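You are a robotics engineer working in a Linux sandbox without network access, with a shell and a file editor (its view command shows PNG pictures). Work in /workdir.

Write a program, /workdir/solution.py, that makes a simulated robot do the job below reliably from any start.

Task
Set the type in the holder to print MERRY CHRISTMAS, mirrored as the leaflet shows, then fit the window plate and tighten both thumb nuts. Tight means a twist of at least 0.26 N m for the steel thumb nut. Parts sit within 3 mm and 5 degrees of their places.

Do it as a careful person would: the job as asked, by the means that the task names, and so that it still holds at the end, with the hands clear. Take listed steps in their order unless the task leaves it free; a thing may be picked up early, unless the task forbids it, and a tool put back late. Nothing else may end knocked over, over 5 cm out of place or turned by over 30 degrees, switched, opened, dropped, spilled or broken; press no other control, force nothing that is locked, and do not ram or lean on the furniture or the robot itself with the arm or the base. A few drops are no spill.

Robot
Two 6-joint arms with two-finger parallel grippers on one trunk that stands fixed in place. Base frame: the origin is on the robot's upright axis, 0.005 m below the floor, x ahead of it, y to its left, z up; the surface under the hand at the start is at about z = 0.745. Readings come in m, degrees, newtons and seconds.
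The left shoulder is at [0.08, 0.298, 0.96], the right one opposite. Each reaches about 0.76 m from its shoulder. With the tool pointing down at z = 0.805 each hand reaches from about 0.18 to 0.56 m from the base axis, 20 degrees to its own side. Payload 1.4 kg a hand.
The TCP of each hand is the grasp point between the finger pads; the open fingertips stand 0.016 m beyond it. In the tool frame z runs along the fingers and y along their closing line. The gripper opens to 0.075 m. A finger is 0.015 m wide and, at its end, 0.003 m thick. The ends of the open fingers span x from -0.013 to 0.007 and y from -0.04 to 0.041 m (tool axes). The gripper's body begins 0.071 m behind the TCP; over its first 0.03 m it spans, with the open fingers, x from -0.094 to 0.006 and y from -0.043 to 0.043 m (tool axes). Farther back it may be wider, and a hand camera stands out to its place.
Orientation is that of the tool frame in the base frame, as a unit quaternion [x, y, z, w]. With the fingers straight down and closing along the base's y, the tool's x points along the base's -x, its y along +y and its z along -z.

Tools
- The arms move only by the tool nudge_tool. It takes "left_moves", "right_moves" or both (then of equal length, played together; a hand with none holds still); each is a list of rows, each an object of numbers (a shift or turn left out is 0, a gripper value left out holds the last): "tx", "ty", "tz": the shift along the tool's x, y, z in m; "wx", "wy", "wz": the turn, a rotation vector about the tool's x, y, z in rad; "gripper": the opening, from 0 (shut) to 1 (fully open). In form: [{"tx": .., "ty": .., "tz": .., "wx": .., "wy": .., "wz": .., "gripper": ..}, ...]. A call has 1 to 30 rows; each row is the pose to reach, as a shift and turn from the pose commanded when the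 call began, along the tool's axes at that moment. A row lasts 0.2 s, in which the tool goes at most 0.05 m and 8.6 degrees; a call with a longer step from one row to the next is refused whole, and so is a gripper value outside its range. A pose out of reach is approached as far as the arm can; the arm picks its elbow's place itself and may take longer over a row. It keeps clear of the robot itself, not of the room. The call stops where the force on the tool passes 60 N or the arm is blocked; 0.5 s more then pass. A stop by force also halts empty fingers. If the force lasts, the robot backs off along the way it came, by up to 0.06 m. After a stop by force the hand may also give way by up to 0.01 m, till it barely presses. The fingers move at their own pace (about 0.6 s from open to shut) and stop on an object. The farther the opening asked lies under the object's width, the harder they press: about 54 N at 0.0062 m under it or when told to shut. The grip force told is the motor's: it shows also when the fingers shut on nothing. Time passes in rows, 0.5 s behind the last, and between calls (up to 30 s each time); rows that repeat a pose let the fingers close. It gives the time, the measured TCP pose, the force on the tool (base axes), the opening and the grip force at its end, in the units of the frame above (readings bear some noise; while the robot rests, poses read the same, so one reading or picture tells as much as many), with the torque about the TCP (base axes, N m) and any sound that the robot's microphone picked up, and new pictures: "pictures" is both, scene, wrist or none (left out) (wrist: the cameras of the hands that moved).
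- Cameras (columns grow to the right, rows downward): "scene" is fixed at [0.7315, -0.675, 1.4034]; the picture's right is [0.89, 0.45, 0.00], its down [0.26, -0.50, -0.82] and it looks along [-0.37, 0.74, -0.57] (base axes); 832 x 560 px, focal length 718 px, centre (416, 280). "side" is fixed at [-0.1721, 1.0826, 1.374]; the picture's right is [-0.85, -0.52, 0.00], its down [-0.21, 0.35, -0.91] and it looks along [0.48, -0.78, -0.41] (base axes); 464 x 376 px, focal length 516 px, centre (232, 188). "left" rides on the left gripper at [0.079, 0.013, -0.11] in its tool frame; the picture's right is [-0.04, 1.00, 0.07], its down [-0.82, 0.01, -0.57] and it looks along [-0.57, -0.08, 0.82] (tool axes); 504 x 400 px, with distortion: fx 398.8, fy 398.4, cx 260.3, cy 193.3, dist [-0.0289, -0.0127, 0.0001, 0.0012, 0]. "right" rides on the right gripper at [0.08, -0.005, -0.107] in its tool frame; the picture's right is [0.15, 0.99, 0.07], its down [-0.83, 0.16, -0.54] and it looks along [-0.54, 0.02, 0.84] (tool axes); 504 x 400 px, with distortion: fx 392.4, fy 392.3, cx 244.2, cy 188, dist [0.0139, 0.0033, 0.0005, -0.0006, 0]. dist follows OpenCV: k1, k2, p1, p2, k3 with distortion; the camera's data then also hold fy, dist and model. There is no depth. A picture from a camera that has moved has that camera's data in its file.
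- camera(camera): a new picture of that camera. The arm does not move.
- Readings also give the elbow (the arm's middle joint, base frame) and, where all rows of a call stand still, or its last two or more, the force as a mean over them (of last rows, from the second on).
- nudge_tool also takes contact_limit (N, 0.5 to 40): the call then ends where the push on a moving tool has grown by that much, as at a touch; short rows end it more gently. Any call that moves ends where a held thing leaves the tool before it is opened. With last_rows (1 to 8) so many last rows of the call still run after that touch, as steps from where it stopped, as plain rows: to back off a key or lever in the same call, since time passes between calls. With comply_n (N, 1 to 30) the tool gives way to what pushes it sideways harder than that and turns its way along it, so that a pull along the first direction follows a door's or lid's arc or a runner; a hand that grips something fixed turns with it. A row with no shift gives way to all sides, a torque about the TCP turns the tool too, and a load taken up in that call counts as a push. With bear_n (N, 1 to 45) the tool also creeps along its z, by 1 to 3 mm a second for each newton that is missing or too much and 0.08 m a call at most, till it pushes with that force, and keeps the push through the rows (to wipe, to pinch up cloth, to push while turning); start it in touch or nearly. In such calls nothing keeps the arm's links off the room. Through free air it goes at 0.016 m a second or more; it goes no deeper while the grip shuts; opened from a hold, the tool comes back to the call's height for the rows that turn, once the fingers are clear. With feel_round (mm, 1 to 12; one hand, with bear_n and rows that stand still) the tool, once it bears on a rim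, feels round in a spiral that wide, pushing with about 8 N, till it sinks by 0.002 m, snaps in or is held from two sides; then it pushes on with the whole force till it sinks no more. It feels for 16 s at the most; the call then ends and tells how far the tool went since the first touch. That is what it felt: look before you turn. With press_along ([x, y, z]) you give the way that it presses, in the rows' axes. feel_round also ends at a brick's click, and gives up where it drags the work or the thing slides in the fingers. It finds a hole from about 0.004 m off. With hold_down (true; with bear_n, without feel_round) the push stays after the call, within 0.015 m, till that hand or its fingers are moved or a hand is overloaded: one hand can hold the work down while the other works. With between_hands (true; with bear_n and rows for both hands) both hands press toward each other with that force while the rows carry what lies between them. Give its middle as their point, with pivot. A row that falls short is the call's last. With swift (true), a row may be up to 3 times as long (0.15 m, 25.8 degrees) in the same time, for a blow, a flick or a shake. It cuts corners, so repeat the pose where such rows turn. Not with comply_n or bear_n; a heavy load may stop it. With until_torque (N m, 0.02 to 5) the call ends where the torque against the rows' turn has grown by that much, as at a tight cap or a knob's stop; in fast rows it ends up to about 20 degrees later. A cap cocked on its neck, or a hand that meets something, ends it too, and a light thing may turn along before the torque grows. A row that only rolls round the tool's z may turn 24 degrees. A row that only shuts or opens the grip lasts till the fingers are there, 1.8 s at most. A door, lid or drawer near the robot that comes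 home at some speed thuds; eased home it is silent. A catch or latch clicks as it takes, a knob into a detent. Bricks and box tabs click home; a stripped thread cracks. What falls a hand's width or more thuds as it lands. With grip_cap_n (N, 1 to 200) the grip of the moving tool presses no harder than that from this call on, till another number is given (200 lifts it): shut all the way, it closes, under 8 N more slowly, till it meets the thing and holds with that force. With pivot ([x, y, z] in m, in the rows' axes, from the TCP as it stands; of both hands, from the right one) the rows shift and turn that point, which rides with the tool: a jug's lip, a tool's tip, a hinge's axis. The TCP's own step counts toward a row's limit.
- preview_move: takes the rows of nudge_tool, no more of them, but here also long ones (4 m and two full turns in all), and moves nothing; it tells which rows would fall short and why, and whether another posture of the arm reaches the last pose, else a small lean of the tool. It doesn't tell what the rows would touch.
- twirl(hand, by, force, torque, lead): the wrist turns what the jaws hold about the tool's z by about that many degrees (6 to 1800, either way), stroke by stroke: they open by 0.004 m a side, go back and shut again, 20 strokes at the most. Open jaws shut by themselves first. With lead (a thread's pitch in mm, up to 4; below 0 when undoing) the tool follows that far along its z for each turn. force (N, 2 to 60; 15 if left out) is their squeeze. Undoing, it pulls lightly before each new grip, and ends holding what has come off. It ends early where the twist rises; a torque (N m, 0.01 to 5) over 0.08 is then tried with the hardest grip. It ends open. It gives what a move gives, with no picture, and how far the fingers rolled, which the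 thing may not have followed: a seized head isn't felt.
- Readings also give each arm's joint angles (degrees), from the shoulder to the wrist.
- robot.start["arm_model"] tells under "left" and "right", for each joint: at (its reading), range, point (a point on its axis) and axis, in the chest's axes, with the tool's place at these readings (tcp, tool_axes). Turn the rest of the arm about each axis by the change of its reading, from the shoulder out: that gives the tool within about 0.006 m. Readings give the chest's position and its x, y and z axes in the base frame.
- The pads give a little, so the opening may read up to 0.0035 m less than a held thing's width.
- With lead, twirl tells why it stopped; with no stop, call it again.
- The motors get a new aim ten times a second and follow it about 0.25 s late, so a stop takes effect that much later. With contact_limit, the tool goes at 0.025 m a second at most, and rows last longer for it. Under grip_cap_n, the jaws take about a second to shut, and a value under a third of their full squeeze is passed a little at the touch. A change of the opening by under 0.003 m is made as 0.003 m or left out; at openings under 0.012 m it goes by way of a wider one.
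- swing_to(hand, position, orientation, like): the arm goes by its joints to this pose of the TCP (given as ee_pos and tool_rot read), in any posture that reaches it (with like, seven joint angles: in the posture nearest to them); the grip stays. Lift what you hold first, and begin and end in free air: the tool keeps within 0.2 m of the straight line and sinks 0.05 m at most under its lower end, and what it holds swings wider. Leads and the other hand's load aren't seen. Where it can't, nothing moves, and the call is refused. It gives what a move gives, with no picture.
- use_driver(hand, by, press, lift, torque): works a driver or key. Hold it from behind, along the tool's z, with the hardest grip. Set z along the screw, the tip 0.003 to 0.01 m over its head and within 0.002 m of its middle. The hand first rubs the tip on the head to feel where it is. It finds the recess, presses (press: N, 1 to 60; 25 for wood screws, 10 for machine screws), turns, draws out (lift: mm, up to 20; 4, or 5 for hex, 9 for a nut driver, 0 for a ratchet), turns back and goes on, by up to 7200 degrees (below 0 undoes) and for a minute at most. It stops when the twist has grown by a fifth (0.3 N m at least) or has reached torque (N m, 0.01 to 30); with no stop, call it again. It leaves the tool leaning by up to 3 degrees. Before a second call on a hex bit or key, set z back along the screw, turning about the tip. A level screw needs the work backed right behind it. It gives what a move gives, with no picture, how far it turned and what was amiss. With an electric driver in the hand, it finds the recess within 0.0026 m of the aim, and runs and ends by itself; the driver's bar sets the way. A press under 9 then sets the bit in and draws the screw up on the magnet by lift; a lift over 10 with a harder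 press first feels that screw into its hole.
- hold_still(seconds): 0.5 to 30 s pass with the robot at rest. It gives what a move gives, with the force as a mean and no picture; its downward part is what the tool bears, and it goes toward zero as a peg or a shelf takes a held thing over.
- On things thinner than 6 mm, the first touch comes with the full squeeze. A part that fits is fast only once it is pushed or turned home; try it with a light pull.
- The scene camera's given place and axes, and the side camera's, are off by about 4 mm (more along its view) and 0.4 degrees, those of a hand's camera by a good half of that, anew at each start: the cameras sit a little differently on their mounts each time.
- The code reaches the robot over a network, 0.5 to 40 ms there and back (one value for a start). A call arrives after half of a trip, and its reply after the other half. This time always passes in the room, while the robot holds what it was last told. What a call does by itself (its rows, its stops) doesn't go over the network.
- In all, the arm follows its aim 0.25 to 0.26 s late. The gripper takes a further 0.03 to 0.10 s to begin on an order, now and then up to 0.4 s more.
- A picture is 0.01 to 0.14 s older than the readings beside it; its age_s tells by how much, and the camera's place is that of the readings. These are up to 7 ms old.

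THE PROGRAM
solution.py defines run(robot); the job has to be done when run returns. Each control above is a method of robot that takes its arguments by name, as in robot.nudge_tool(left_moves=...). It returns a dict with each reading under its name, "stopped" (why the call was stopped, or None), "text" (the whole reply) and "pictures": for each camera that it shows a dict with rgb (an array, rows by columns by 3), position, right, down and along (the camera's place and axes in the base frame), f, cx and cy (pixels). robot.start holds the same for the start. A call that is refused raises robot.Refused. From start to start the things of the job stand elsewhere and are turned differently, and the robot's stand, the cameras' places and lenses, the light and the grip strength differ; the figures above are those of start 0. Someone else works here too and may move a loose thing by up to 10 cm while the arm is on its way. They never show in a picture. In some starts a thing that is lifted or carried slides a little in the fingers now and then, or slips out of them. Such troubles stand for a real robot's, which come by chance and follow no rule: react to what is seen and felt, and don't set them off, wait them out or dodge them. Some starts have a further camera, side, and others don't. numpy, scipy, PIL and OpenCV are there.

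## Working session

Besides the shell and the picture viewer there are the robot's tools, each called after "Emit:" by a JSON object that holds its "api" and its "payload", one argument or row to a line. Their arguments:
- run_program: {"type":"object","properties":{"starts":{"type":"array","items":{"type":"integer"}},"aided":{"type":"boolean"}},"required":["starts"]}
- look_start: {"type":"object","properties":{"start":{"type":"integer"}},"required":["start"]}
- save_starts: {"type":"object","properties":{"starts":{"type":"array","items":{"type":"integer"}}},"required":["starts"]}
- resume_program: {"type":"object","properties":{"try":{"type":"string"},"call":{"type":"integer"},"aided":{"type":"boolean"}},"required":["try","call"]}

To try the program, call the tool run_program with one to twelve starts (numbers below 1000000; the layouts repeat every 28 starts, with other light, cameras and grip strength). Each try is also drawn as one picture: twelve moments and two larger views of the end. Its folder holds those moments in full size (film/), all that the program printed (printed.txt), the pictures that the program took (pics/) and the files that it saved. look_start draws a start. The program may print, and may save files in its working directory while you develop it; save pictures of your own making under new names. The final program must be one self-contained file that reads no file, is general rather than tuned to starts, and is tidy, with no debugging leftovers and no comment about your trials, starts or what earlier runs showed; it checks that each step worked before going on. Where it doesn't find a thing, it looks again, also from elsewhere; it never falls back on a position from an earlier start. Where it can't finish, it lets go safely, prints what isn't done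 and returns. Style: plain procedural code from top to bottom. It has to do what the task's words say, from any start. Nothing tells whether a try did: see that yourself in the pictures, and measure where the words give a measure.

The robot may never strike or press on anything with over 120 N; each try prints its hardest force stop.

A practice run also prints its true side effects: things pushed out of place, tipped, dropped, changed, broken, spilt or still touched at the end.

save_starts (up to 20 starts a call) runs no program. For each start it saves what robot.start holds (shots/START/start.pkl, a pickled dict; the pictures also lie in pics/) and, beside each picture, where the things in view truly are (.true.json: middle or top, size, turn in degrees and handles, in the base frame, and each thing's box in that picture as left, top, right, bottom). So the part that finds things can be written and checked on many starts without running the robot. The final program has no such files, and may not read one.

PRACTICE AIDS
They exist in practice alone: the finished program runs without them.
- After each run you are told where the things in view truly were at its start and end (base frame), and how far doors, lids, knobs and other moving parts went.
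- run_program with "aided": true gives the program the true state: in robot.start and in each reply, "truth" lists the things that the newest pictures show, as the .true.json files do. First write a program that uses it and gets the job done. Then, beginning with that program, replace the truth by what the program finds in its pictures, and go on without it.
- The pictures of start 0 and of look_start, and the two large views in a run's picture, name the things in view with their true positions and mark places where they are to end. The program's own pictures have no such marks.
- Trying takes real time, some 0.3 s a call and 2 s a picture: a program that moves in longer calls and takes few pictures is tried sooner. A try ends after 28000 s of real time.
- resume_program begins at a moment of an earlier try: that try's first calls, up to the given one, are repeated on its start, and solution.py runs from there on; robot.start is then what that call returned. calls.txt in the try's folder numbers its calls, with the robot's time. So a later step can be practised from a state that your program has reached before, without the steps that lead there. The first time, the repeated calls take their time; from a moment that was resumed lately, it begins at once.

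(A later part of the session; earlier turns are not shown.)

```bash
cd /workdir; cat src/g_recognise.py src/h_survey.py
```

```text
# ---------------------------------------------------------------- recognising things

def shows(view, place, size=0.014):
    return sample(view["free"], project(view, place + CORNERS * size)).min() > 0.99


def best_views(views, place, count):
    def quality(view):
        line = view["pose"][:3, 3] - place
        return line[2] / norm(line) ** 2.5 * (1 if shows(view, place) else 0.3)
    return sorted((view for view in views if shows(view, place, 0.004)), key=quality)[::-1][:count]


def evened(rows):
    rows = rows - rows.mean(-1, keepdims=True)
    return rows / (norm(rows, axis=-1, keepdims=True) + 1e-6)


DISC = np.hypot(*np.mgrid[-8:9, -8:9]) < 8.6


@functools.cache
def face_patterns():
    """Every type face at every turn of 6 degrees, one pixel to the unit, rows along x."""
    names, patterns = list(itertools.product(FACES, np.arange(0, 360, 6) * DEG)), []
    soft = {sign: cv2.GaussianBlur(np.float32(ink(sign)), (0, 0), 8) for sign in FACES}
    for sign, yaw in names:
        patterns.append(-sample(soft[sign], apply(spin(2, -yaw), level_grid((-8, -8), (9, 9), 0, 1.0)[DISC])[:, :2] * 10 + 100))
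    return names, evened(np.array(patterns))


def read_face(view, frame, reach):
    """The type face that fits best near the origin of a frame, in its xy plane: likeness, sign and block pose."""
    unit, (names, patterns) = world["unit"], face_patterns()
    size = round(reach / unit) + 8
    grid = level_grid((-size, -size), (size + 1, size + 1), 0, 1.0) * unit
    windows = sliding_window_view(sample(view["rgb"], project(view, apply(frame, grid)))[..., 0], DISC.shape)[..., DISC]
    contrast = np.minimum(windows.std(-1) / (0.13 * windows.mean(-1) + 1), 1)
    likeness = (evened(windows) * contrast[..., None]).reshape(-1, DISC.sum()) @ patterns.T
    where, which = np.unravel_index(likeness.argmax(), likeness.shape)
    (x, y, _), (sign, yaw) = grid[8:-8, 8:-8].reshape(-1, 3)[where], names[which]
    return likeness.max(), sign, frame @ shift(x, y, -FACE_HEIGHT * unit) @ spin(2, yaw)


def proof(view, block):
    """How clearly (up to 1) the view shows a type face where the block's should be; below 0 if it is not that face."""
    likeness, sign, pose = read_face(view, block["pose"] @ shift(0, 0, FACE_HEIGHT * world["unit"]), 0.002)
    right = sign == block["sign"] and (sign in "HIS*" or pose[:3, 0] @ block["pose"][:3, 0] > 0.9)
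    return likeness if right else -likeness


def right_way_round(views, block):
    """An H or an S looks nearly the same when turned round; a finer look at its face tells which way it stands."""
    points = apply(block["pose"], level_grid((-13, -14), (13, 14), FACE_HEIGHT, 0.2) * world["unit"])
    faces = [np.float32(sample(view["rgb"], project(view, points))[..., 0]) for view in views]
    pattern = -cv2.GaussianBlur(np.float32(ink(block["sign"])), (0, 0), 7).T[34:167:2, 20:181:2]
    likeness = [sum(cv2.matchTemplate(face, way, cv2.TM_CCOEFF_NORMED).max() ** 4 for face in faces)
                for way in (pattern, cv2.flip(pattern, -1))]
    return dict(block, pose=block["pose"] @ spin(2, np.pi * np.argmax(likeness)))


def search_outline(views, shape, poses, reach, step=MM):
    """Try each pose at all level shifts within reach. Gives (merit, best shifted pose) for each, the best first."""
    centre, reach, rim = apply(poses[0], shape["middle"]), round(reach / step), round((shape["radius"] + 0.024) / step)
    grid = centre + level_grid([-reach - rim] * 2, [reach + rim + 1] * 2, 0, 1.0) * step
    angles = np.arange(12) * 15 * DEG
    totals, counts = np.zeros((len(poses), 2 * reach + 1, 2 * reach + 1)), np.full(len(poses), 15)
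    for view in views:
        eye, pixels = view["pose"][:3, 3], project(view, grid)
        maps = edge_merit(view, pixels, np.c_[np.cos(angles), np.sin(angles)][:, None, None], False)
        windows = sliding_window_view(maps, totals.shape[1:], axis=(1, 2))
        for k, pose in enumerate(poses):
            points, _, normals = edge_pixels(view, in_sight(view, shape, pose), pose)
            level = eye + (points - eye) * ((centre[2] - eye[2]) / (points[:, 2:] - eye[2]))
            row, column = np.clip(np.round((level - centre)[:, :2] / step).astype(int) + rim, 0, 2 * rim).T
            direction = np.round(np.arctan2(normals[:, 1], normals[:, 0]) / angles[1]).astype(int) % 12
            totals[k] += cv2.dilate(windows[direction, row, column].sum(0), np.ones((3, 3)))
            counts[k] += len(points)
    shifts = square_shifts(reach * step, step)
    found = [(total.max() / count, shift(*shifts[cv2.blur(total, (3, 3)).argmax()]) @ pose)
             for total, count, pose in zip(totals, counts, poses)]
    return sorted(found, key=lambda one: -one[0])


def refine(views, thing, tilt=0.003, covers=()):
    """Fit a thing that rests on the table in several views, which may disagree by a few millimetres."""
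    shape, pose, shifts = thing["shape"], thing["pose"], square_shifts(0.003, 0.00075)
    for reaches in ((3, 2), (2, 1.5)):
        own = np.array([shifts[merits([view], shape, pose, shifts, covers).argmax()] for view in views])
        pose, shifts = shift(*own.mean(0)) @ pose, square_shifts(0.0006, 0.0003)
        views = [dict(view, pose=shift(*own.mean(0) - move) @ view["pose"]) for view, move in zip(views, own)]
        pose = fit(views, shape, pose, (0.005, 0.005, 0.0002 + tilt / 100, tilt, tilt, 0.1), reaches, covers)[0]
    return dict(thing, pose=pose, merit=merit(views, shape, pose, covers))


def is_over_holder(place):
    return np.all(np.abs(apply(inv(world["holder"]["pose"]), place)[:2]) < np.array([132, 44]) * world["unit"])


def slopes_at(place):
    """The ways a thing may rest at a place, as turn and floor height: level or, at an edge, leaning."""
    def leaning(toward, angles, floor):
        return [(pose_of(np.zeros(3), turn(np.cross(UP, toward) * angle * DEG)), floor) for angle in angles]

    ways, holder = [(np.eye(4), floor_at(place))], world["holder"]["pose"]
    if abs(off_mat(place)) < 0.028 or leaflet_room(place) < 0.04:
        outward = (off_mat(place + MM * np.eye(3)) - off_mat(place)) / MM
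        ways = [(np.eye(4), MAT_TOP)] + leaning(outward, (0, 22, 42), TABLE_TOP)
    if is_over_holder(place):
        ways += [(np.eye(4), holder[2, 3])] + leaning(holder[:3, 1], (0, 16, -16), holder[2, 3] - POCKET_DEPTH * world["unit"])
    return ways


def oddness(thing):
    """How unlikely a thing's pose is, for leaning, for being sunk in the mat or for hanging beside it."""
    lean, beyond = 1 - np.abs(thing["pose"][2, :3]).max(), off_mat(middle_of(thing))
    on_mat = apply(thing["pose"], thing["shape"]["corners"])[:, 2].min() > MAT_TOP - 0.004
    return 0.25 * lean + 12 * np.clip(beyond if on_mat else 0.009 * (lean < 0.02) - beyond, 0, 0.008)


def standing_block(views, place, reach):
    """The standing or leaning block that is best borne out near a place (or None), and whether it is beyond doubt."""
    guesses = []
    for slope, floor in slopes_at(place):
        top = floor + world["unit"] * (FACE_HEIGHT if slope[2, 2] == 1 else 31)
        readings = [read_face(view, shift(place[0], place[1], top) @ slope, reach) for view in views]
        for sign in {sign for likeness, sign, _ in readings if likeness > 0.74}:
            likeness, _, pose = max((reading for reading in readings if reading[1] == sign), key=lambda one: one[0])
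            for yaw in np.arange(3 if sign == "*" else 1) * 60 * DEG:
                block = refine(views, thing_of("block", pose @ spin(2, yaw), sign), 0.003 if slope[2, 2] == 1 else 0.1)
                guesses.append((block["merit"] + likeness + 0.1 * (sign == "*") - oddness(block) / 2, block))
    score, block = max((guess for guess in guesses if is_new(views, guess[1])), key=lambda one: one[0], default=(0, None))
    block = right_way_round(views, block) if block and block["sign"] in "HS" else block
    dbg("   standing", score, block and (block["sign"], round(block["merit"], 2)))
    return block if score > 1.2 else None, score > 1.44


def best_resting(views, kind, lies, place, reach):
    """The thing of a kind that is best borne out near a place, lying in one of the given ways."""
    shape = thing_of(kind, None)["shape"]
    slopes = [(slope, floor) for slope, floor in slopes_at(place) if kind == "block" or slope[2, 2] > 0.9]
    poses = [resting(shape, slope @ lie, place, floor) for slope, floor in slopes for lie in lies]
    guesses = [refine(views, thing_of(kind, pose), 0.1 if len(slopes) > 1 else 0.003)
               for _, pose in search_outline(views, shape, poses, reach)[:2 + len(slopes)]]
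    return max(guesses, key=lambda thing: thing["merit"] - oddness(thing))


def failures_near(place):
    return sum(norm(failed[:2, 3] - place[:2]) < 0.04 for failed in world["failed"])


def identify(views, place, reach):
    """The block or nut that close views show near a place, or None. Where grips have failed, it has to show better."""
    least = 0.4 + 0.03 * min(failures_near(place), 4)
    nut = best_resting(views, "nut", [np.eye(4)], place, reach)
    dbg("   nut", nut["merit"])
    if not open_slots():
        return nut if nut["merit"] > least + 0.05 and is_new(views, nut) else None
    block, sure = standing_block(views, place, reach)
    if sure:
        return block
    if nut["merit"] > 0.65 and is_new(views, nut):
        return nut
    yaws = spin(2, np.arange(0, 360, 12) * DEG)
    guesses = [best_resting(views, "block", lies, place, reach)
               for lies in (yaws[:15], yaws @ spin(1, 90 * DEG), yaws @ spin(0, 98 * DEG))]
    dbg("   lying", np.array([guess["merit"] for guess in guesses]))
    guesses.append(dict(nut, merit=nut["merit"] - 0.1))
    if block:
        guesses[0] = dict(block, merit=max(block["merit"], guesses[0]["merit"]) + 0.03)
    return max((one for one in guesses if one["merit"] > least and is_new(views, one)),
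               key=lambda one: one["merit"], default=None)


def overhead(views, grid, picture_of, share):
    """For each grid point, the value that this share of the views that show it stay under."""
    layers = []
    for view in views:
        lines, pixels = view["pose"][:3, 3] - grid, project(view, grid)
        good = (sample(view["free"], pixels) > 0.99) & (norm(lines, axis=-1) < 1.9 * lines[..., 2])
        layers.append(np.where(good, sample(picture_of(view), pixels), np.inf))
    layers = np.sort(layers, axis=0)
    rank = (share * (np.isfinite(layers).sum(0) - 1)).astype(int)
    return np.nan_to_num(np.take_along_axis(layers, rank[None], 0)[0], posinf=np.nan)


def largest_oblong(mask, grid):
    """Pose (x along the long side, toward the robot's right) and half size of the largest patch of a mask."""
    outlines = cv2.findContours(cv2.morphologyEx(np.uint8(mask), cv2.MORPH_OPEN, np.ones((3, 3))),
                                cv2.RETR_EXTERNAL, cv2.CHAIN_APPROX_NONE)[0]
    if not outlines:
        raise Unfinished("the mat was not found")
    column, row = max(outlines, key=cv2.contourArea)[:, 0].T
    (x, y), size, angle = cv2.minAreaRect(np.float32(grid[row, column, :2] / MM))
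    yaw = wrap((angle + 90 * (size[0] > size[1])) * DEG, np.pi) - np.pi / 2
    return shift(x * MM, y * MM, grid[0, 0, 2]) @ spin(2, yaw), np.sort(size)[::-1] * MM / 2 + 0.002


def mat_coloured(views, grid):
    tint = overhead(views, grid, lambda view: redness(view["rgb"]), 0.5)
    green, other = np.nanpercentile(tint, (10, 70))
    return tint < 0.6 * green + 0.4 * other


def find_mat(views):
    """The mat and, in its frame, the ends and the foot of the white leaflet behind it."""
    grid = level_grid((0.2, -0.65), (0.9, 0.65), MAT_TOP, 0.003)
    world["mat"], world["mat size"] = largest_oblong(mat_coloured(views, grid), grid)
    strip = level_grid((-0.4, 0.016), (0.4, 0.07), TABLE_TOP - MAT_TOP, 0.002) + [0, world["mat size"][1], 0]
    blue = np.nan_to_num(overhead(views, apply(world["mat"], strip), lambda view: view["rgb"][..., 2], 0.5))
    steps = cv2.blur(blue[:, 3:] - blue[:, :-3], (1, 5))
    foot = steps.sum(0).argmax()
    white = np.median(blue[:, foot:].max(1)[steps[:, foot] > 0.5 * steps[:, foot].max()])
    along = strip[cv2.medianBlur(blue[:, foot:].max(1), 5)[:, 0] > 0.8 * white, 0, 0]
    left, right = (along.min(), along.max()) if len(along) > 150 else (-0.4, 0.4)
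    world["leaflet"] = (left, right, strip[0, foot, 1])


def find_plate(views):
    """The dark plate, lying on its battens or anywhere else."""
    unit, grid = world["unit"], level_grid((0.15, -0.55), (0.85, 0.55), MAT_TOP + 0.01, 0.004)
    light = overhead(views, grid, lambda view: view["rgb"].max(2) / np.median(view["rgb"][:150].max(2)), 0.5)
    dark = np.float32((light < 0.6) & ~mat_coloured(views, grid) & in_work_area(grid))
    patch, shape, spots = level_grid((-0.16, -0.16), (0.161, 0.161), 0, 0.004), plate_shape(unit), []
    for yaw in np.arange(0, 180, 4) * DEG:
        x, y, _ = np.abs(apply(spin(2, -yaw), patch)).transpose(2, 0, 1) / unit
        inside, ring = (x < 98) & (y < 40) | (x < 134) & (y < 17), (x < 160) & (y < 65)
        score = cv2.filter2D(dark, -1, inside / inside.sum() - ring / ring.sum()) * (grid[..., 0] > 0.25)
        spots.append((score.max(), shift(*grid.reshape(-1, 3)[score.argmax()]) @ spin(2, yaw)))
    guess = max(spots, key=lambda spot: spot[0])[1]
    views = sorted(views, key=lambda view: -len(in_sight(view, shape, guess)) / norm((view["pose"] - guess)[:3, 3]) ** 2)[:6]
    spread = (0.01, 0.01, 0.008, 0.05, 0.05, 0.1)
    poses = [fit(views, shape, above(guess, up) @ spin(2, yaw), spread, (14, 10, 6, 4, 3, 2))[0]
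             for yaw in (0, np.pi) for up in (-0.014, 0, 0.02, 0.033)]
    plates = [dict(thing_of("plate", pose), merit=merit(views, shape, pose)) for pose in poses]
    return max(plates, key=lambda plate: plate["merit"])


def in_work_area(points, margin=0.17):
    """Which points lie on the mat or within a margin round it, and not at the leaflet or the robot."""
    along, across, _ = np.moveaxis(apply(inv(world["mat"]), points), -1, 0)
    half_length, half_depth = world["mat size"]
    left, right, foot = world["leaflet"]
    return (np.abs(along) < half_length + margin) & (across > -half_depth - margin - 0.05) & (points[..., 0] > 0.16) \
        & (across < np.where((along > left - 0.02) & (along < right + 0.02), foot - 0.02, half_depth + 0.1))


def clutter(view):
    """Where a picture has edges of several directions close together; the mat's fine lines do not count."""
    red = cv2.morphologyEx(np.float32(view["rgb"][..., 0]), cv2.MORPH_OPEN, np.ones((4, 4)))
    red = np.log(cv2.GaussianBlur(red, (0, 0), 1) + 40)
    du, dv = cv2.Sobel(red, -1, 1, 0) / 8, cv2.Sobel(red, -1, 0, 1) / 8
    size = np.hypot(du, dv) + 1e-6
    weight = np.clip(size / 0.01 - 0.7, 0, 2) * view["free"] / size ** 2
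    uu, uv, vv = (cv2.GaussianBlur(a * b * weight, (0, 0), 7) for a, b in ((du, du), (du, dv), (dv, dv)))
    return (uu + vv) / 2 - np.hypot((uu - vv) / 2, uv)


def box_distances(points, thing):
    """How far points are from a thing (below 0: inside it)."""
    local, nearest = apply(inv(thing["pose"]), points), np.inf
    for low, high in thing["shape"]["boxes"]:
        beyond = np.maximum(low - local, local - high)
        nearest = np.minimum(nearest, norm(np.maximum(beyond, 0), axis=-1) + np.minimum(beyond.max(-1), 0))
    return nearest


def is_new(views, thing):
    """Whether a thing is neither inside nor mostly behind a known one, nor a part of the white leaflet."""
    middle = middle_of(thing)
    hidden = sum(shows(view, middle, 0) and not shows(past_things(view), middle, 0) for view in views)
    if any(box_distances(middle, other) < 0.006 for other in world["things"]) or hidden > 1 and not is_over_holder(middle):
        return False
    if thing["kind"] == "nut":
        return leaflet_room(middle) > 0.004 and thing["pose"][2, 2] > 0.85
    colours = [sample(view["rgb"], project(view, middle + CORNERS * 0.004)) for view in views]
    white = sum(np.mean(rgb[:, 2] > 0.79 * rgb[:, 0]) for rgb in colours) > len(views) / 2
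    return leaflet_room(middle) > (0.035 if white else 0.002)


def past_things(view):
    """The view without the parts in which known things are."""
    free = view["free"].copy()
    for thing in world["things"]:
        if apply(inv(view["pose"]), middle_of(thing))[2] > 0.05:
            blot(free, project(view, apply(thing["pose"], thing["shape"]["corners"])))
    return dict(view, free=free)


def unexplained_places(views, low, high):
    """Places between two corners where something small lies that is not among the known things, the likeliest first.

    Those far from the mat count only once something has been missed."""
    grid = level_grid(low, high, MAT_TOP + 0.012, 0.004)
    busy = np.nan_to_num(overhead([past_things(view) for view in views], grid, clutter, 0.3))
    busy = cv2.GaussianBlur(busy * in_work_area(grid, 0.17 + 0.15 * world["searches"]), (0, 0), 1.5)
    peaks = (busy > 0.07) & (busy == cv2.dilate(busy, np.ones((9, 9))))
    dbg("  busy", np.sort(busy[peaks])[::-1])
    return grid[peaks][np.argsort(-busy[peaks] * (1 + in_work_area(grid[peaks])))]


# ---------------------------------------------------------------- surveying the table

def covering_poses(targets, distance, times):
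    """Tool poses of each hand from which every target point is seen so many times."""
    options = []
    for hand in HANDS:
        arm = arms[hand]
        free = cv2.erode(past_fingers(hand, FULL_OPENING), np.ones((33, 33)))
        own = targets[targets[:, 1] * SIDE[hand] > -0.05]
        for aim in own[::1 + len(own) // 60]:
            for pose in viewpoints(hand, aim, [distance], np.arange(0, 31, 10) * DEG, np.arange(-90, 91, 45) * DEG)[0]:
                camera = pose @ arm["camera"]
                lines = camera[:3, 3] - targets
                shown = (sample(free, project(dict(arm["optics"], pose=camera), targets)) > 0.99) \
                    & (norm(lines, axis=1) < np.minimum(1.3 * distance, 1.6 * lines[:, 2]))
                if pose[0, 3] < world["back"] - 0.13:
                    options.append((hand, pose, camera[:3, 3], shown))
    chosen, need = {hand: [] for hand in HANDS}, np.full(len(targets), times)
    while options:
        hand, pose, eye, shown = max(options, key=lambda option: (need[option[3]] ** 2).sum())
        if (need[shown] ** 2).sum() < 1 + len(targets) / 100:
            break
        chosen[hand].append(pose)
        need = np.maximum(need - shown, 0)
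        options = [option for option in options if norm(option[2] - eye) > 0.05]
    return chosen


def tour(hand, poses):
    """Take a picture from each of the poses, the nearest first."""
    poses = list(poses)
    while poses:
        work_with(hand)
        poses.sort(key=lambda pose: -norm(offset(pose, tool(hand)) * np.repeat((3, 1), 3)))
        travel(hand, poses.pop(), FULL_OPENING)
        yield look(hand)


def close_views(points, count, hand=None):
    """Pictures of a place, or of several points, from near by: the first from above, the others from other sides."""
    points = np.atleast_2d(points)
    place = points.mean(0)
    hand = hand or ("left" if place[1] > 0 else "right")
    poses, _ = viewpoints(hand, place, (0.2, 0.24, 0.28), np.arange(-10, 41, 10) * DEG, np.arange(-150, 151, 15) * DEG)
    poses = poses[leaflet_room(hand_places(hand, poses, FULL_OPENING)).min(1) > 0.02]
    if not len(poses):
        return []
    cameras, free = poses @ arms[hand]["camera"], cv2.erode(past_fingers(hand, FULL_OPENING), np.ones((21, 21)))
    shown = np.array([sample(free, project(dict(arms[hand]["optics"], pose=camera), points)).mean() for camera in cameras])
    lines = cameras[:, :3, 3] - place
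    distance = norm(lines, axis=1)
    lines /= distance[:, None]
    quality = lines[:, 2] - 2 * distance + 2 * shown
    chosen = [quality.argmax()]
    while len(chosen) < count:
        apart = norm(lines[:, None] - lines[chosen], axis=2).min(1)
        chosen.append((quality + apart.clip(0, 0.6) + 3 * apart.clip(0, 0.2)).argmax())
    return list(tour(hand, poses[chosen]))


def things_of(kind):
    return [thing for thing in world["things"] if thing["kind"] == kind]


def seated_things():
    return [thing for thing in world["things"] if "seat" in thing]


def loose_things(kinds=("block", "nut")):
    return [thing for thing in world["things"] if thing["kind"] in kinds and "seat" not in thing]


def likeliest(kind):
    return sorted(loose_things([kind]), key=lambda thing: -thing["merit"])


def forget(thing):
    world["things"] = [other for other in world["things"] if other is not thing]


def all_found(least=0.52):
    sure = [thing["kind"] for thing in world["things"] if "seat" in thing or thing.get("merit", 0) > least]
    return sure.count("block") >= len("".join(ROWS)) and sure.count("nut") >= 2


def look_closely(place):
    """Add the unknown block or nut at a place to the known things. Tells whether there is one."""
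    views = close_views(place + CORNERS * 0.016, 3)
    thing = views and identify(views, place, 0.028)
    dbg("  inspected", place / MM, thing and (thing["kind"], thing["sign"], thing["merit"], middle_of(thing) / MM, np.arccos(thing["pose"][2, 2].clip(-1, 1)) / DEG))
    world["things"] += [thing] if thing else []
    return bool(thing)


def search(views, low, high):
    """Add the things between two corners to the known ones, looking closer where the views leave doubt."""
    for _ in range(2 if open_slots() else 0):
        for place in unexplained_places(views, low, high):
            block, sure = standing_block(best_views(views, place, 3), place, 0.016)
            world["things"] += [block] if sure else []
    places, tried = unexplained_places(views, low, high), []
    while len(tried) < 14 and not all_found():
        places = [place for place in places if all(norm(place - other) > 0.016 for other in tried)]
        if not places:
            break
        tried.append(places[0])
        if look_closely(places[0]):
            places = unexplained_places(views, low, high)


def views_of_area(low, high):
    targets = level_grid(low, high, MAT_TOP + 0.01, 0.04).reshape(-1, 3)
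    poses = covering_poses(targets, 0.31, 2)
    return [view for hand in HANDS[::-1] for view in tour(hand, poses[hand])]


def find_again(thing):
    """Look for a block, a nut or the plate that is not as expected: first where it should be, then round about."""
    place = middle_of(thing) * [1, 1, 0] + [0, 0, MAT_TOP + 0.012]
    reach = 0.12 + thing["shape"]["radius"]
    low, high = np.maximum(place[:2] - reach, (0.18, -0.6)), np.minimum(place[:2] + reach, (0.85, 0.6))
    if thing["kind"] == "plate":
        thing.update(find_plate(views_of_area(low, high)))
        return
    forget(thing)
    dbg("  again")
    if not look_closely(place):
        search(views_of_area(low, high), low, high)


def find_all_again():
    """Forget where the loose blocks and nuts are, and look over the whole table for them."""
    dbg("FIND ALL AGAIN")
    world["searches"] += 1
    if world["searches"] > 4:
        raise Unfinished("not every part could be found and reached")
    for thing in loose_things():
        forget(thing)
    search(views_of_area((0.18, -0.56), (world["back"] + 0.03, 0.561)), (0.16, -0.6), (0.85, 0.6))


def survey():
    """Look over the whole table and note where everything lies."""
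    world["back"] = world["holder"]["pose"][0, 3] + 0.19
    world["holder"] = thing_of("holder", world["holder"]["pose"])
    views = views_of_area((0.18, -0.52), (world["back"] + 0.03, 0.521))
    find_mat(views)
    world["plate"] = find_plate(views)
    world["things"] = [world["holder"], world["plate"], thing_of("battens", world["plate"]["pose"])]
    search(views, (0.16, -0.56), (0.85, 0.56))
    if not all_found(0):
        find_all_again()
```

```bash
cd /workdir; cat src/i_plan.py src/j_handle.py
```

```text
# ---------------------------------------------------------------- choosing grips and places

def leaflet_room(points):
    """How far points are from the leaflet, which leans away behind the mat."""
    along, across, up = np.moveaxis(apply(inv(world["mat"]), points), -1, 0)
    left, right, foot = world["leaflet"]
    before = (foot - across) * np.sin(68 * DEG) + (up + MAT_TOP - TABLE_TOP) * np.cos(68 * DEG)
    return np.max([before, left - along, along - right], axis=0)


def clearance(points, ignored=()):
    """How near (up to 0.02 m) the points come to the leaflet or to a thing that is not ignored."""
    room, points = min(leaflet_room(points).min(), 0.02), points[points[:, 2] < MAT_TOP + 0.07]
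    for thing in world["things"]:
        near = points[norm(points - middle_of(thing), axis=1) < thing["shape"]["radius"] + 0.02]
        if len(near) and not any(thing is other for other in ignored):
            room = min(room, box_distances(near, thing).min())
    return room


def hand_room(hand, pose, width, ignored=()):
    """The hand's clearance at a pose. The fingers' ends may come down to the floor, the rest of it nearly."""
    points = hand_places(hand, pose, width)
    upper = points[norm(points - apply(pose, TIP), axis=1) > 0.06]
    height = (upper[:, 2] - floor_at(upper)).min()
    return min(clearance(points, ignored), height + 0.006) if height > -0.002 else -1


def strain(hand, poses):
    """How awkward tool poses are for the arm: 0 when easy, infinite when out of reach or too near the robot."""
    q, room = readings_for(hand, poses, 1)
    cost = np.maximum(1 - room / (15 * DEG), 0) + np.maximum(-q[..., 2] - 40 * DEG, 0) + (q[..., 5] / (150 * DEG)) ** 2
    body = body_room(hand, q)
    free = (room > 1.5 * DEG) & (body > 0.008) & (poses[..., 1, 3] * SIDE[hand] > -0.2)
    return np.where(free, cost + np.maximum(1 - body / 0.04, 0), np.inf)


def grip_pose(point, closing, pitch, twist=0.0):
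    """The tool pose that closes along a direction with the fingers' ends 4 mm beyond a point."""
    ahead = np.cross(closing, UP)
    ahead = ahead / norm(ahead)
    return pose_of(point, np.c_[ahead, closing, np.cross(ahead, closing)]) @ tool_pose((0, 0, 0), twist, pitch) \
        @ shift(0, 0, 0.004 - TIP[2])


def is_lying(block):
    return block["pose"][2, 2] < 0.7


def distance_out(thing):
    """How far a thing is from the upright through the nearer shoulder."""
    return min(norm((middle_of(thing) - SHOULDER[hand])[:2]) for hand in HANDS)


def carrying_grips(thing):
    """Ways to take a block or nut: tool pose, the thing's width between the pads, and a cost.

    At the very end of the reach the fingers lean as far as the camera lets them, stop short, or close on a slant."""
    pose, unit, grips = thing["pose"], world["unit"], []
    leans = [(pitch * DEG, 0, 0) for pitch in range(-50, 51, 5)]
    if distance_out(thing) > 0.65:
        shorts, slants = ((0, 0.003, 0.006), (0, -16 * DEG, 16 * DEG)) if thing["kind"] == "block" else ([0], [0])
        leans += itertools.product(np.array([52, 54, 56, 57]) * DEG, shorts, slants)
    if thing["kind"] == "nut":
        ways = [(spin(2, yaw * DEG)[:3, 1], 0, 2 * NUT_RADIUS) for yaw in range(0, 360, 6)]
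    else:
        ways = [(side * pose[:3, axis], twist * DEG, width + 13 * abs(np.sin(twist * DEG)))
                for axis, width in ((0, 17), (1, 24 if is_lying(thing) else 18.8)) if abs(pose[2, axis]) < 0.6
                for side in (1, -1) for twist in range(-48, 49, 12)]
        ways += [(side * pose[:3, 2], twist * DEG, 33) for side in (1, -1) for twist in range(-42, 43, 12) if is_lying(thing)]
    for pitch, short, slant in leans:
        if thing["kind"] == "nut":
            point, back = apply(pose, (0, 0, 0.0055 + 0.004 * abs(np.sin(pitch)))), -0.003 * np.sin(pitch)
        else:
            up, back = (0, 1.6 * short) if is_lying(thing) else (short, short)
            point = apply(pose, (0, 0, 16 * unit)) + [0, 0, 0.002 + up]
        for closing, twist, width in ways:
            ahead = np.cross(closing, UP)
            grips.append((shift(*-back * ahead) @ grip_pose(point, turn(ahead * slant) @ closing, pitch, twist),
                          (width + 5 * abs(slant)) * unit,
                          0.7 * abs(pitch) + 6 * abs(twist) + 3 * abs(closing[2]) + 500 * short + 9 * abs(slant)))
    return grips


def setting_grips(block):
    """Grips on the upper part of a block's front and back; the fingers lean so that they flare alike to both sides."""
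    pose, unit = block["pose"], world["unit"]
    return [(pose @ grip_pose((-side * 0.0013, 0, 24.5 * unit), (0, side, 0), pitch * DEG), 18.8 * unit, abs(pitch - 20) / 8)
            for side in (1, -1) for pitch in (20, 15, 25)]


def squared(hold):
    """How a block sits in the hand once the pads have centred it and turned it parallel to themselves."""
    axis = np.abs(hold[1, :3]).argmax()
    normal = hold[:3, axis] * np.sign(hold[1, axis])
    hinge = np.cross(normal, (0, 1, 0))
    axes = turn(hinge * np.arccos(min(normal[1], 1)) / (norm(hinge) + 1e-9)) @ hold[:3, :3]
    middle = np.array([0, 0, 14 * world["unit"]])
    return pose_of(apply(hold, middle) * [1, 0, 1] - axes @ middle, axes)


def failures_at(pose):
    """How often a grip like this one has failed."""
    return sum(norm((failed - pose)[:3, 3]) < 0.02 and norm((failed - pose)[:3, :3]) < 0.3 for failed in world["failed"])


def reachable_grips(grips, hands):
    """Those of the grips that a hand can get to, the best first: cost, hand, tool pose and width."""
    options = []
    for hand in hands if grips else ():
        for (pose, width, cost), awkward in zip(grips, strain(hand, np.array([one[0] for one in grips]))):
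            if np.isfinite(awkward):
                options.append((cost + awkward + 2 * failures_at(pose), hand, pose, width))
    return sorted(options, key=lambda option: option[0])


def plan_move(thing, grips, goals, costs=0.0, hands=HANDS, ignored=()):
    """The best of the grips with which a hand can bring the thing to one of the goal poses, or None."""
    best, ignored, effort = {"cost": np.inf}, [thing, *ignored], 0
    for cost, hand, pose, width in reachable_grips(grips, hands) if len(goals) else ():
        if cost >= best["cost"] or effort > 40:
            break
        room = hand_room(hand, pose, width + GAPE, ignored)
        cost += max(0.008 - room, 0) * 500
        if room < -0.002 or cost >= best["cost"]:
            continue
        hold = inv(pose) @ thing["pose"]
        tools = goals @ inv(squared(hold) if thing["kind"] == "block" else hold)
        total, effort = cost + costs + strain(hand, tools) + 4 * np.maximum(tools[:, 2, 2] + 0.72, 0), effort + 1
        total[lowest(hand, tools, width + GAPE) < floor_at(goals[:, :3, 3]) - 0.003] = np.inf
        for k in np.argsort(total)[:60]:
            if total[k] < best["cost"] and hand_room(hand, tools[k], width + GAPE, ignored + seated_things()) > 0.004:
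                best = {"hand": hand, "grip": inv(hold), "width": width, "cost": total[k], "goal": goals[k]}
    return best if "goal" in best else None


def free_spots(thing, count=10):
    """Level places with room around them, in easy reach of a hand, and a cost for each."""
    grid = level_grid((0.26, -0.5), (0.52, 0.501), 0, 0.02).reshape(-1, 3)
    grid[:, 2] = floor_at(grid)
    across = apply(inv(world["mat"]), grid)[:, 1]
    grid = grid[(np.abs(off_mat(grid)) > 0.026) & (across > -world["mat size"][1] - 0.17) & in_work_area(grid)]
    others = [other for other in world["things"] + world["reserved"] if other is not thing]
    room = np.min([box_distances(grid + [0, 0, 0.008], other) for other in others], axis=0)
    spots, costs = [], []
    for hand in HANDS:
        radius = norm((grid - SHOULDER[hand])[:, :2], axis=1)
        cost = np.maximum(0.07 - room, 0) * 60 + np.maximum(np.abs(radius - 0.33) - 0.07, 0) * 8 + 100 * (room < 0.035)
        for _ in range(count):
            spots.append(grid[cost.argmin()])
            costs.append(cost.min())
            cost[norm(grid - spots[-1], axis=1) < 0.05] = np.inf
    return np.array(spots), np.array(costs)


def spot_poses(thing, attitude):
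    """Poses of a thing on the free spots, in an attitude that is turned any way about the upright; and their costs."""
    spots, costs = free_spots(thing)
    turned = [resting(thing["shape"], spin(2, yaw * DEG) @ attitude, np.zeros(3), 0) for yaw in range(0, 360, 20)]
    return (shift(*spots.T)[:, None] @ np.array(turned)).reshape(-1, 4, 4), np.repeat(costs, len(turned))


def handy_poses(thing, attitude, grips):
    """Those poses on free spots at which a hand can use its one of the grips; and their costs."""
    poses, costs = spot_poses(thing, attitude)
    ease = np.full(len(poses), np.inf)
    for hand, (pose, width, _) in grips:
        tools = poses @ inv(thing["pose"]) @ pose
        for k, cost in enumerate(strain(hand, tools)):
            if cost < ease[k] and hand_room(hand, tools[k], width + GAPE, [thing]) > 0.006:
                ease[k] = cost
    costs = costs + 2 * ease
    return poses[costs < 50], costs[costs < 50]


# ---------------------------------------------------------------- taking and putting down

# One picture of a nut tells neither how far away it is nor how it is turned.
NUT_SPREAD = (0.003, 0.003, 0.0002, 0.002, 0.002, 0.002)


def sight_axes(view, thing):
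    """Axes whose z runs from the camera to a thing."""
    line = middle_of(thing) - view["pose"][:3, 3]
    across = np.cross(line, view["pose"][:3, 1])
    axes = np.c_[across, np.cross(line, across), line]
    return axes / norm(axes, axis=0)


def refit(view, thing, spread, reach, axes=np.eye(3), turns=(np.eye(4),)):
    """Find a thing in one view near where it should be. Gives its merit and pose."""
    shape, pose, covers = whole_shape(thing), thing["pose"], covers_for(thing)
    sparse = dict(shape, edges=shape["edges"][::1 + len(shape["edges"]) // 400])
    shifts, trials = square_shifts(reach, 0.001) @ sight_axes(view, thing).T, []
    for start in shift(*middle_of(thing)) @ turns @ shift(*-middle_of(thing)) @ pose:
        start = shift(*shifts[merits([view], sparse, start, shifts, covers).argmax()]) @ start
        found = fit([view], shape, start, spread, (4, 2.5, 1.5), covers, axes, pose)[0]
        trials.append((merit([view], shape, found, covers), found))
    return max(trials, key=lambda trial: trial[0])


def glide(hand, goal, pace=0.008, width=None):
    """Move in a straight line, by so much in a row."""
    start = tool(hand)
    step = offset(goal, start)
    rows = 2 + int(norm(step * np.repeat((1, 0.12), 3)) / pace)
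    shares = np.sin(np.linspace(0, np.pi / 2, rows + 1)[1:]) ** 1.5
    path = readings_for(hand, np.array([displaced(start, step * share) for share in shares]))[0]
    return follow(hand, np.clip(path, *JOINT_RANGE), width)


def above(pose, height):
    return shift(0, 0, height) @ pose


def held_pose(hand):
    return tool(hand) @ arms[hand]["hold"]


def see_held(hand):
    """Measure how the held thing sits in the hand. Gives the view, or None if the thing is not made out.

    It counts as having turned between the pads only if that fits clearly better."""
    arm, thing, pose = arms[hand], arms[hand]["held"], tool(hand)
    if not thing:
        return None
    view, thing["pose"] = look(hand), held_pose(hand)
    nut, step = thing["kind"] == "nut", (8 if thing["kind"] == "block" else 2) * DEG
    score, found = refit(view, thing, NUT_SPREAD if nut else (0.003, 0.002, 0.003, 0.02, 0.03, 0.02), 0.01, pose[:3, :3])
    for steps in () if nut else ((0, -1, 1), (-2, 2, -3.5, 3.5)):
        turns = [pose_of(np.zeros(3), turn(pose[:3, 1] * count * step)) for count in steps]
        turned = refit(view, thing, (0.003, 0.002, 0.003, 0.02, 0.1 * steps[-1], 0.02), 0.01, pose[:3, :3], turns)
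        score, found = turned if turned[0] > score + 0.05 else (score, found)
        if score > 0.42:
            break
    dbg("  held", score, offset(inv(pose) @ found, arm["hold"]) / np.repeat((MM, DEG), 3))
    if score < (0.25 if thing["kind"] == "plate" else 0.33):
        return None
    thing["pose"], arm["hold"] = found, inv(pose) @ found
    return view


def relocate(thing, pose):
    """Note a thing's new pose; what sits in the holder goes with it."""
    thing["pose"] = pose
    for other in seated_things() if thing is world["holder"] else ():
        other["pose"] = pose @ other["seat"]


def confirm(view, thing, reach=0.01, level=False):
    """Tell whether the view shows a resting thing about where it should be, and note where exactly.

    level: its height and tilt are known already."""
    small = thing["kind"] in ("block", "nut")
    spread = np.array((0.003, 0.003, 0.002, 0.02, 0.02, 0.1) if small else (0.005, 0.005, 0.001, 0.005, 0.005, 0.05))
    spread[2:5] *= 0.01 if level else 1
    if thing["kind"] == "nut":
        score, pose = refit(view, thing, NUT_SPREAD, reach, sight_axes(view, thing))
    else:
        score, pose = refit(view, thing, spread, reach, turns=spin(2, np.array([0, -1, 1]) * (8 if small else 2) * DEG))
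    dbg("  confirm", thing["kind"], score, offset(pose, thing["pose"]) / np.repeat((MM, DEG), 3))
    seen = score > (0.38 if small else 0.3) and not (thing["sign"] and proof(view, dict(thing, pose=pose)) < -0.85)
    if seen:
        relocate(thing, pose)
    return seen


def close_on(thing, plan, force=25):
    """Grip a thing as planned, after a last look at it. Tells whether that worked; if not, the hand is clear again."""
    hand, arm = plan["hand"], arms[plan["hand"]]
    travel(hand, above(thing["pose"] @ plan["grip"], 0.04), FULL_OPENING)
    if not confirm(look(hand), thing):
        world["failed"].append(thing["pose"] @ plan["grip"])
        return False
    flat = thing["kind"] == "plate" and thing["pose"][2, 3] < MAT_TOP + 0.005
    pose, slack = above(thing["pose"] @ plan["grip"], 0.002 * flat), np.array([0.001, 0.0014, 2 * DEG, 1.5 * DEG])
    glide(hand, above(pose, 0.024), width=plan["width"] + GAPE)
    glide(hand, pose)
    if not steer(hand, pose, slack, tries=2):
        steer(hand, pose, slack * (2, 1.2, 2, 2), tries=3, touching=True)
    if flat:
        press(hand, 2.5)
    dbg("  before closing", arm["q"] / DEG, thing["kind"] in ("nut", "block") and pose[2, 2] > -0.85 and (lambda r: (r[0], offset(r[1], thing["pose"])[:3] / MM))((lambda v: refit(v, thing, NUT_SPREAD, 0.008, sight_axes(v, thing)))(look(hand))))
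    hold = inv(tool(hand)) @ thing["pose"]
    arm["hold"] = squared(hold) if thing["kind"] == "block" else hold
    width = grip(hand, 0, force)
    dbg("  gripped", width / MM, plan["width"] / MM)
    if 0.3 * plan["width"] < width < plan["width"] + 0.002:
        return True
    world["failed"].append(pose)
    let_go(hand, max(GAPE, plan["width"] + GAPE - width))
    return False


def let_go(hand, gape=GAPE):
    pose, arms[hand]["held"] = tool(hand), None
    grip(hand, arms[hand]["width"] + gape)
    glide(hand, above(pose, 0.045), 0.012)


def take(thing, plan):
    """Pick a thing up as planned. Tells whether the hand then holds it."""
    hand = plan["hand"]
    dbg("TAKE", thing["kind"], thing["sign"], middle_of(thing) / MM, hand, plan["cost"], "to", plan["goal"][:3, 3] / MM, "lean", np.arccos(-(thing["pose"] @ plan["grip"])[2, 2].clip(-1, 1)) / DEG)
    work_with(hand)
    if not close_on(thing, plan, 200 if thing["kind"] == "plate" else 25):
        return False
    arms[hand]["held"] = thing
    glide(hand, above(tool(hand), 0.045), 0.012)
    if not arms[hand]["held"]:
        world["failed"].append(thing["pose"] @ plan["grip"])
    return bool(arms[hand]["held"])


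def carry(hand, goal):
    """Carry the held thing to a pose in the air. Tells whether it is still in the hand."""
    thing = arms[hand]["held"]
    if thing:
        travel(hand, goal @ inv(arms[hand]["hold"]))
        thing["pose"] = held_pose(hand)
    return bool(arms[hand]["held"])


def put_down(hand, goal):
    """Set the held thing down. Tells whether it is then seen there."""
    thing = arms[hand]["held"]
    if not carry(hand, above(goal, 0.03)):
        return False
    see_held(hand)
    glide(hand, above(goal, -0.001) @ inv(arms[hand]["hold"]), 0.006)
    let_go(hand)
    if goal[2, 2] > 0.9:
        foot = apply(goal, thing["shape"]["corners"])[:, 2].min()
        goal = shift(*goal[:2, 3], foot) @ spin(2, heading(goal))
    thing["pose"] = goal
    return confirm(look(hand), thing)


def over_holder(hand):
    """The held thing's pose in the holder's frame."""
    return inv(world["holder"]["pose"]) @ held_pose(hand)


def tool_for(hand, seat):
    """The tool pose that gives the held thing this pose in the holder's frame."""
    return world["holder"]["pose"] @ seat @ inv(arms[hand]["hold"])


def line_up(hand, seat, slack, point=(0, 0, 0), **options):
    """Steer the held thing to a pose in the holder's frame; the slack holds for a point of the thing."""
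    return steer(hand, tool_for(hand, seat), slack, apply(arms[hand]["hold"], point), **options)


def sinks(hand, seat, point=(0, 0, 0)):
    """Lower the held thing gently to a pose in the holder's frame. Tells whether its point gets that low."""
    glide(hand, tool_for(hand, seat), 0.003)
    miss = apply(over_holder(hand), point) - apply(seat, point)
    dbg("  sinks", miss / MM)
    return miss[2] < 0.0023 and bool(arms[hand]["held"])


def rise_to(hand, height, point=(0, 0, 0)):
    """Lift the held thing straight up till its point is so high above the holder."""
    glide(hand, above(tool(hand), height - apply(over_holder(hand), point)[2]), 0.006)
```

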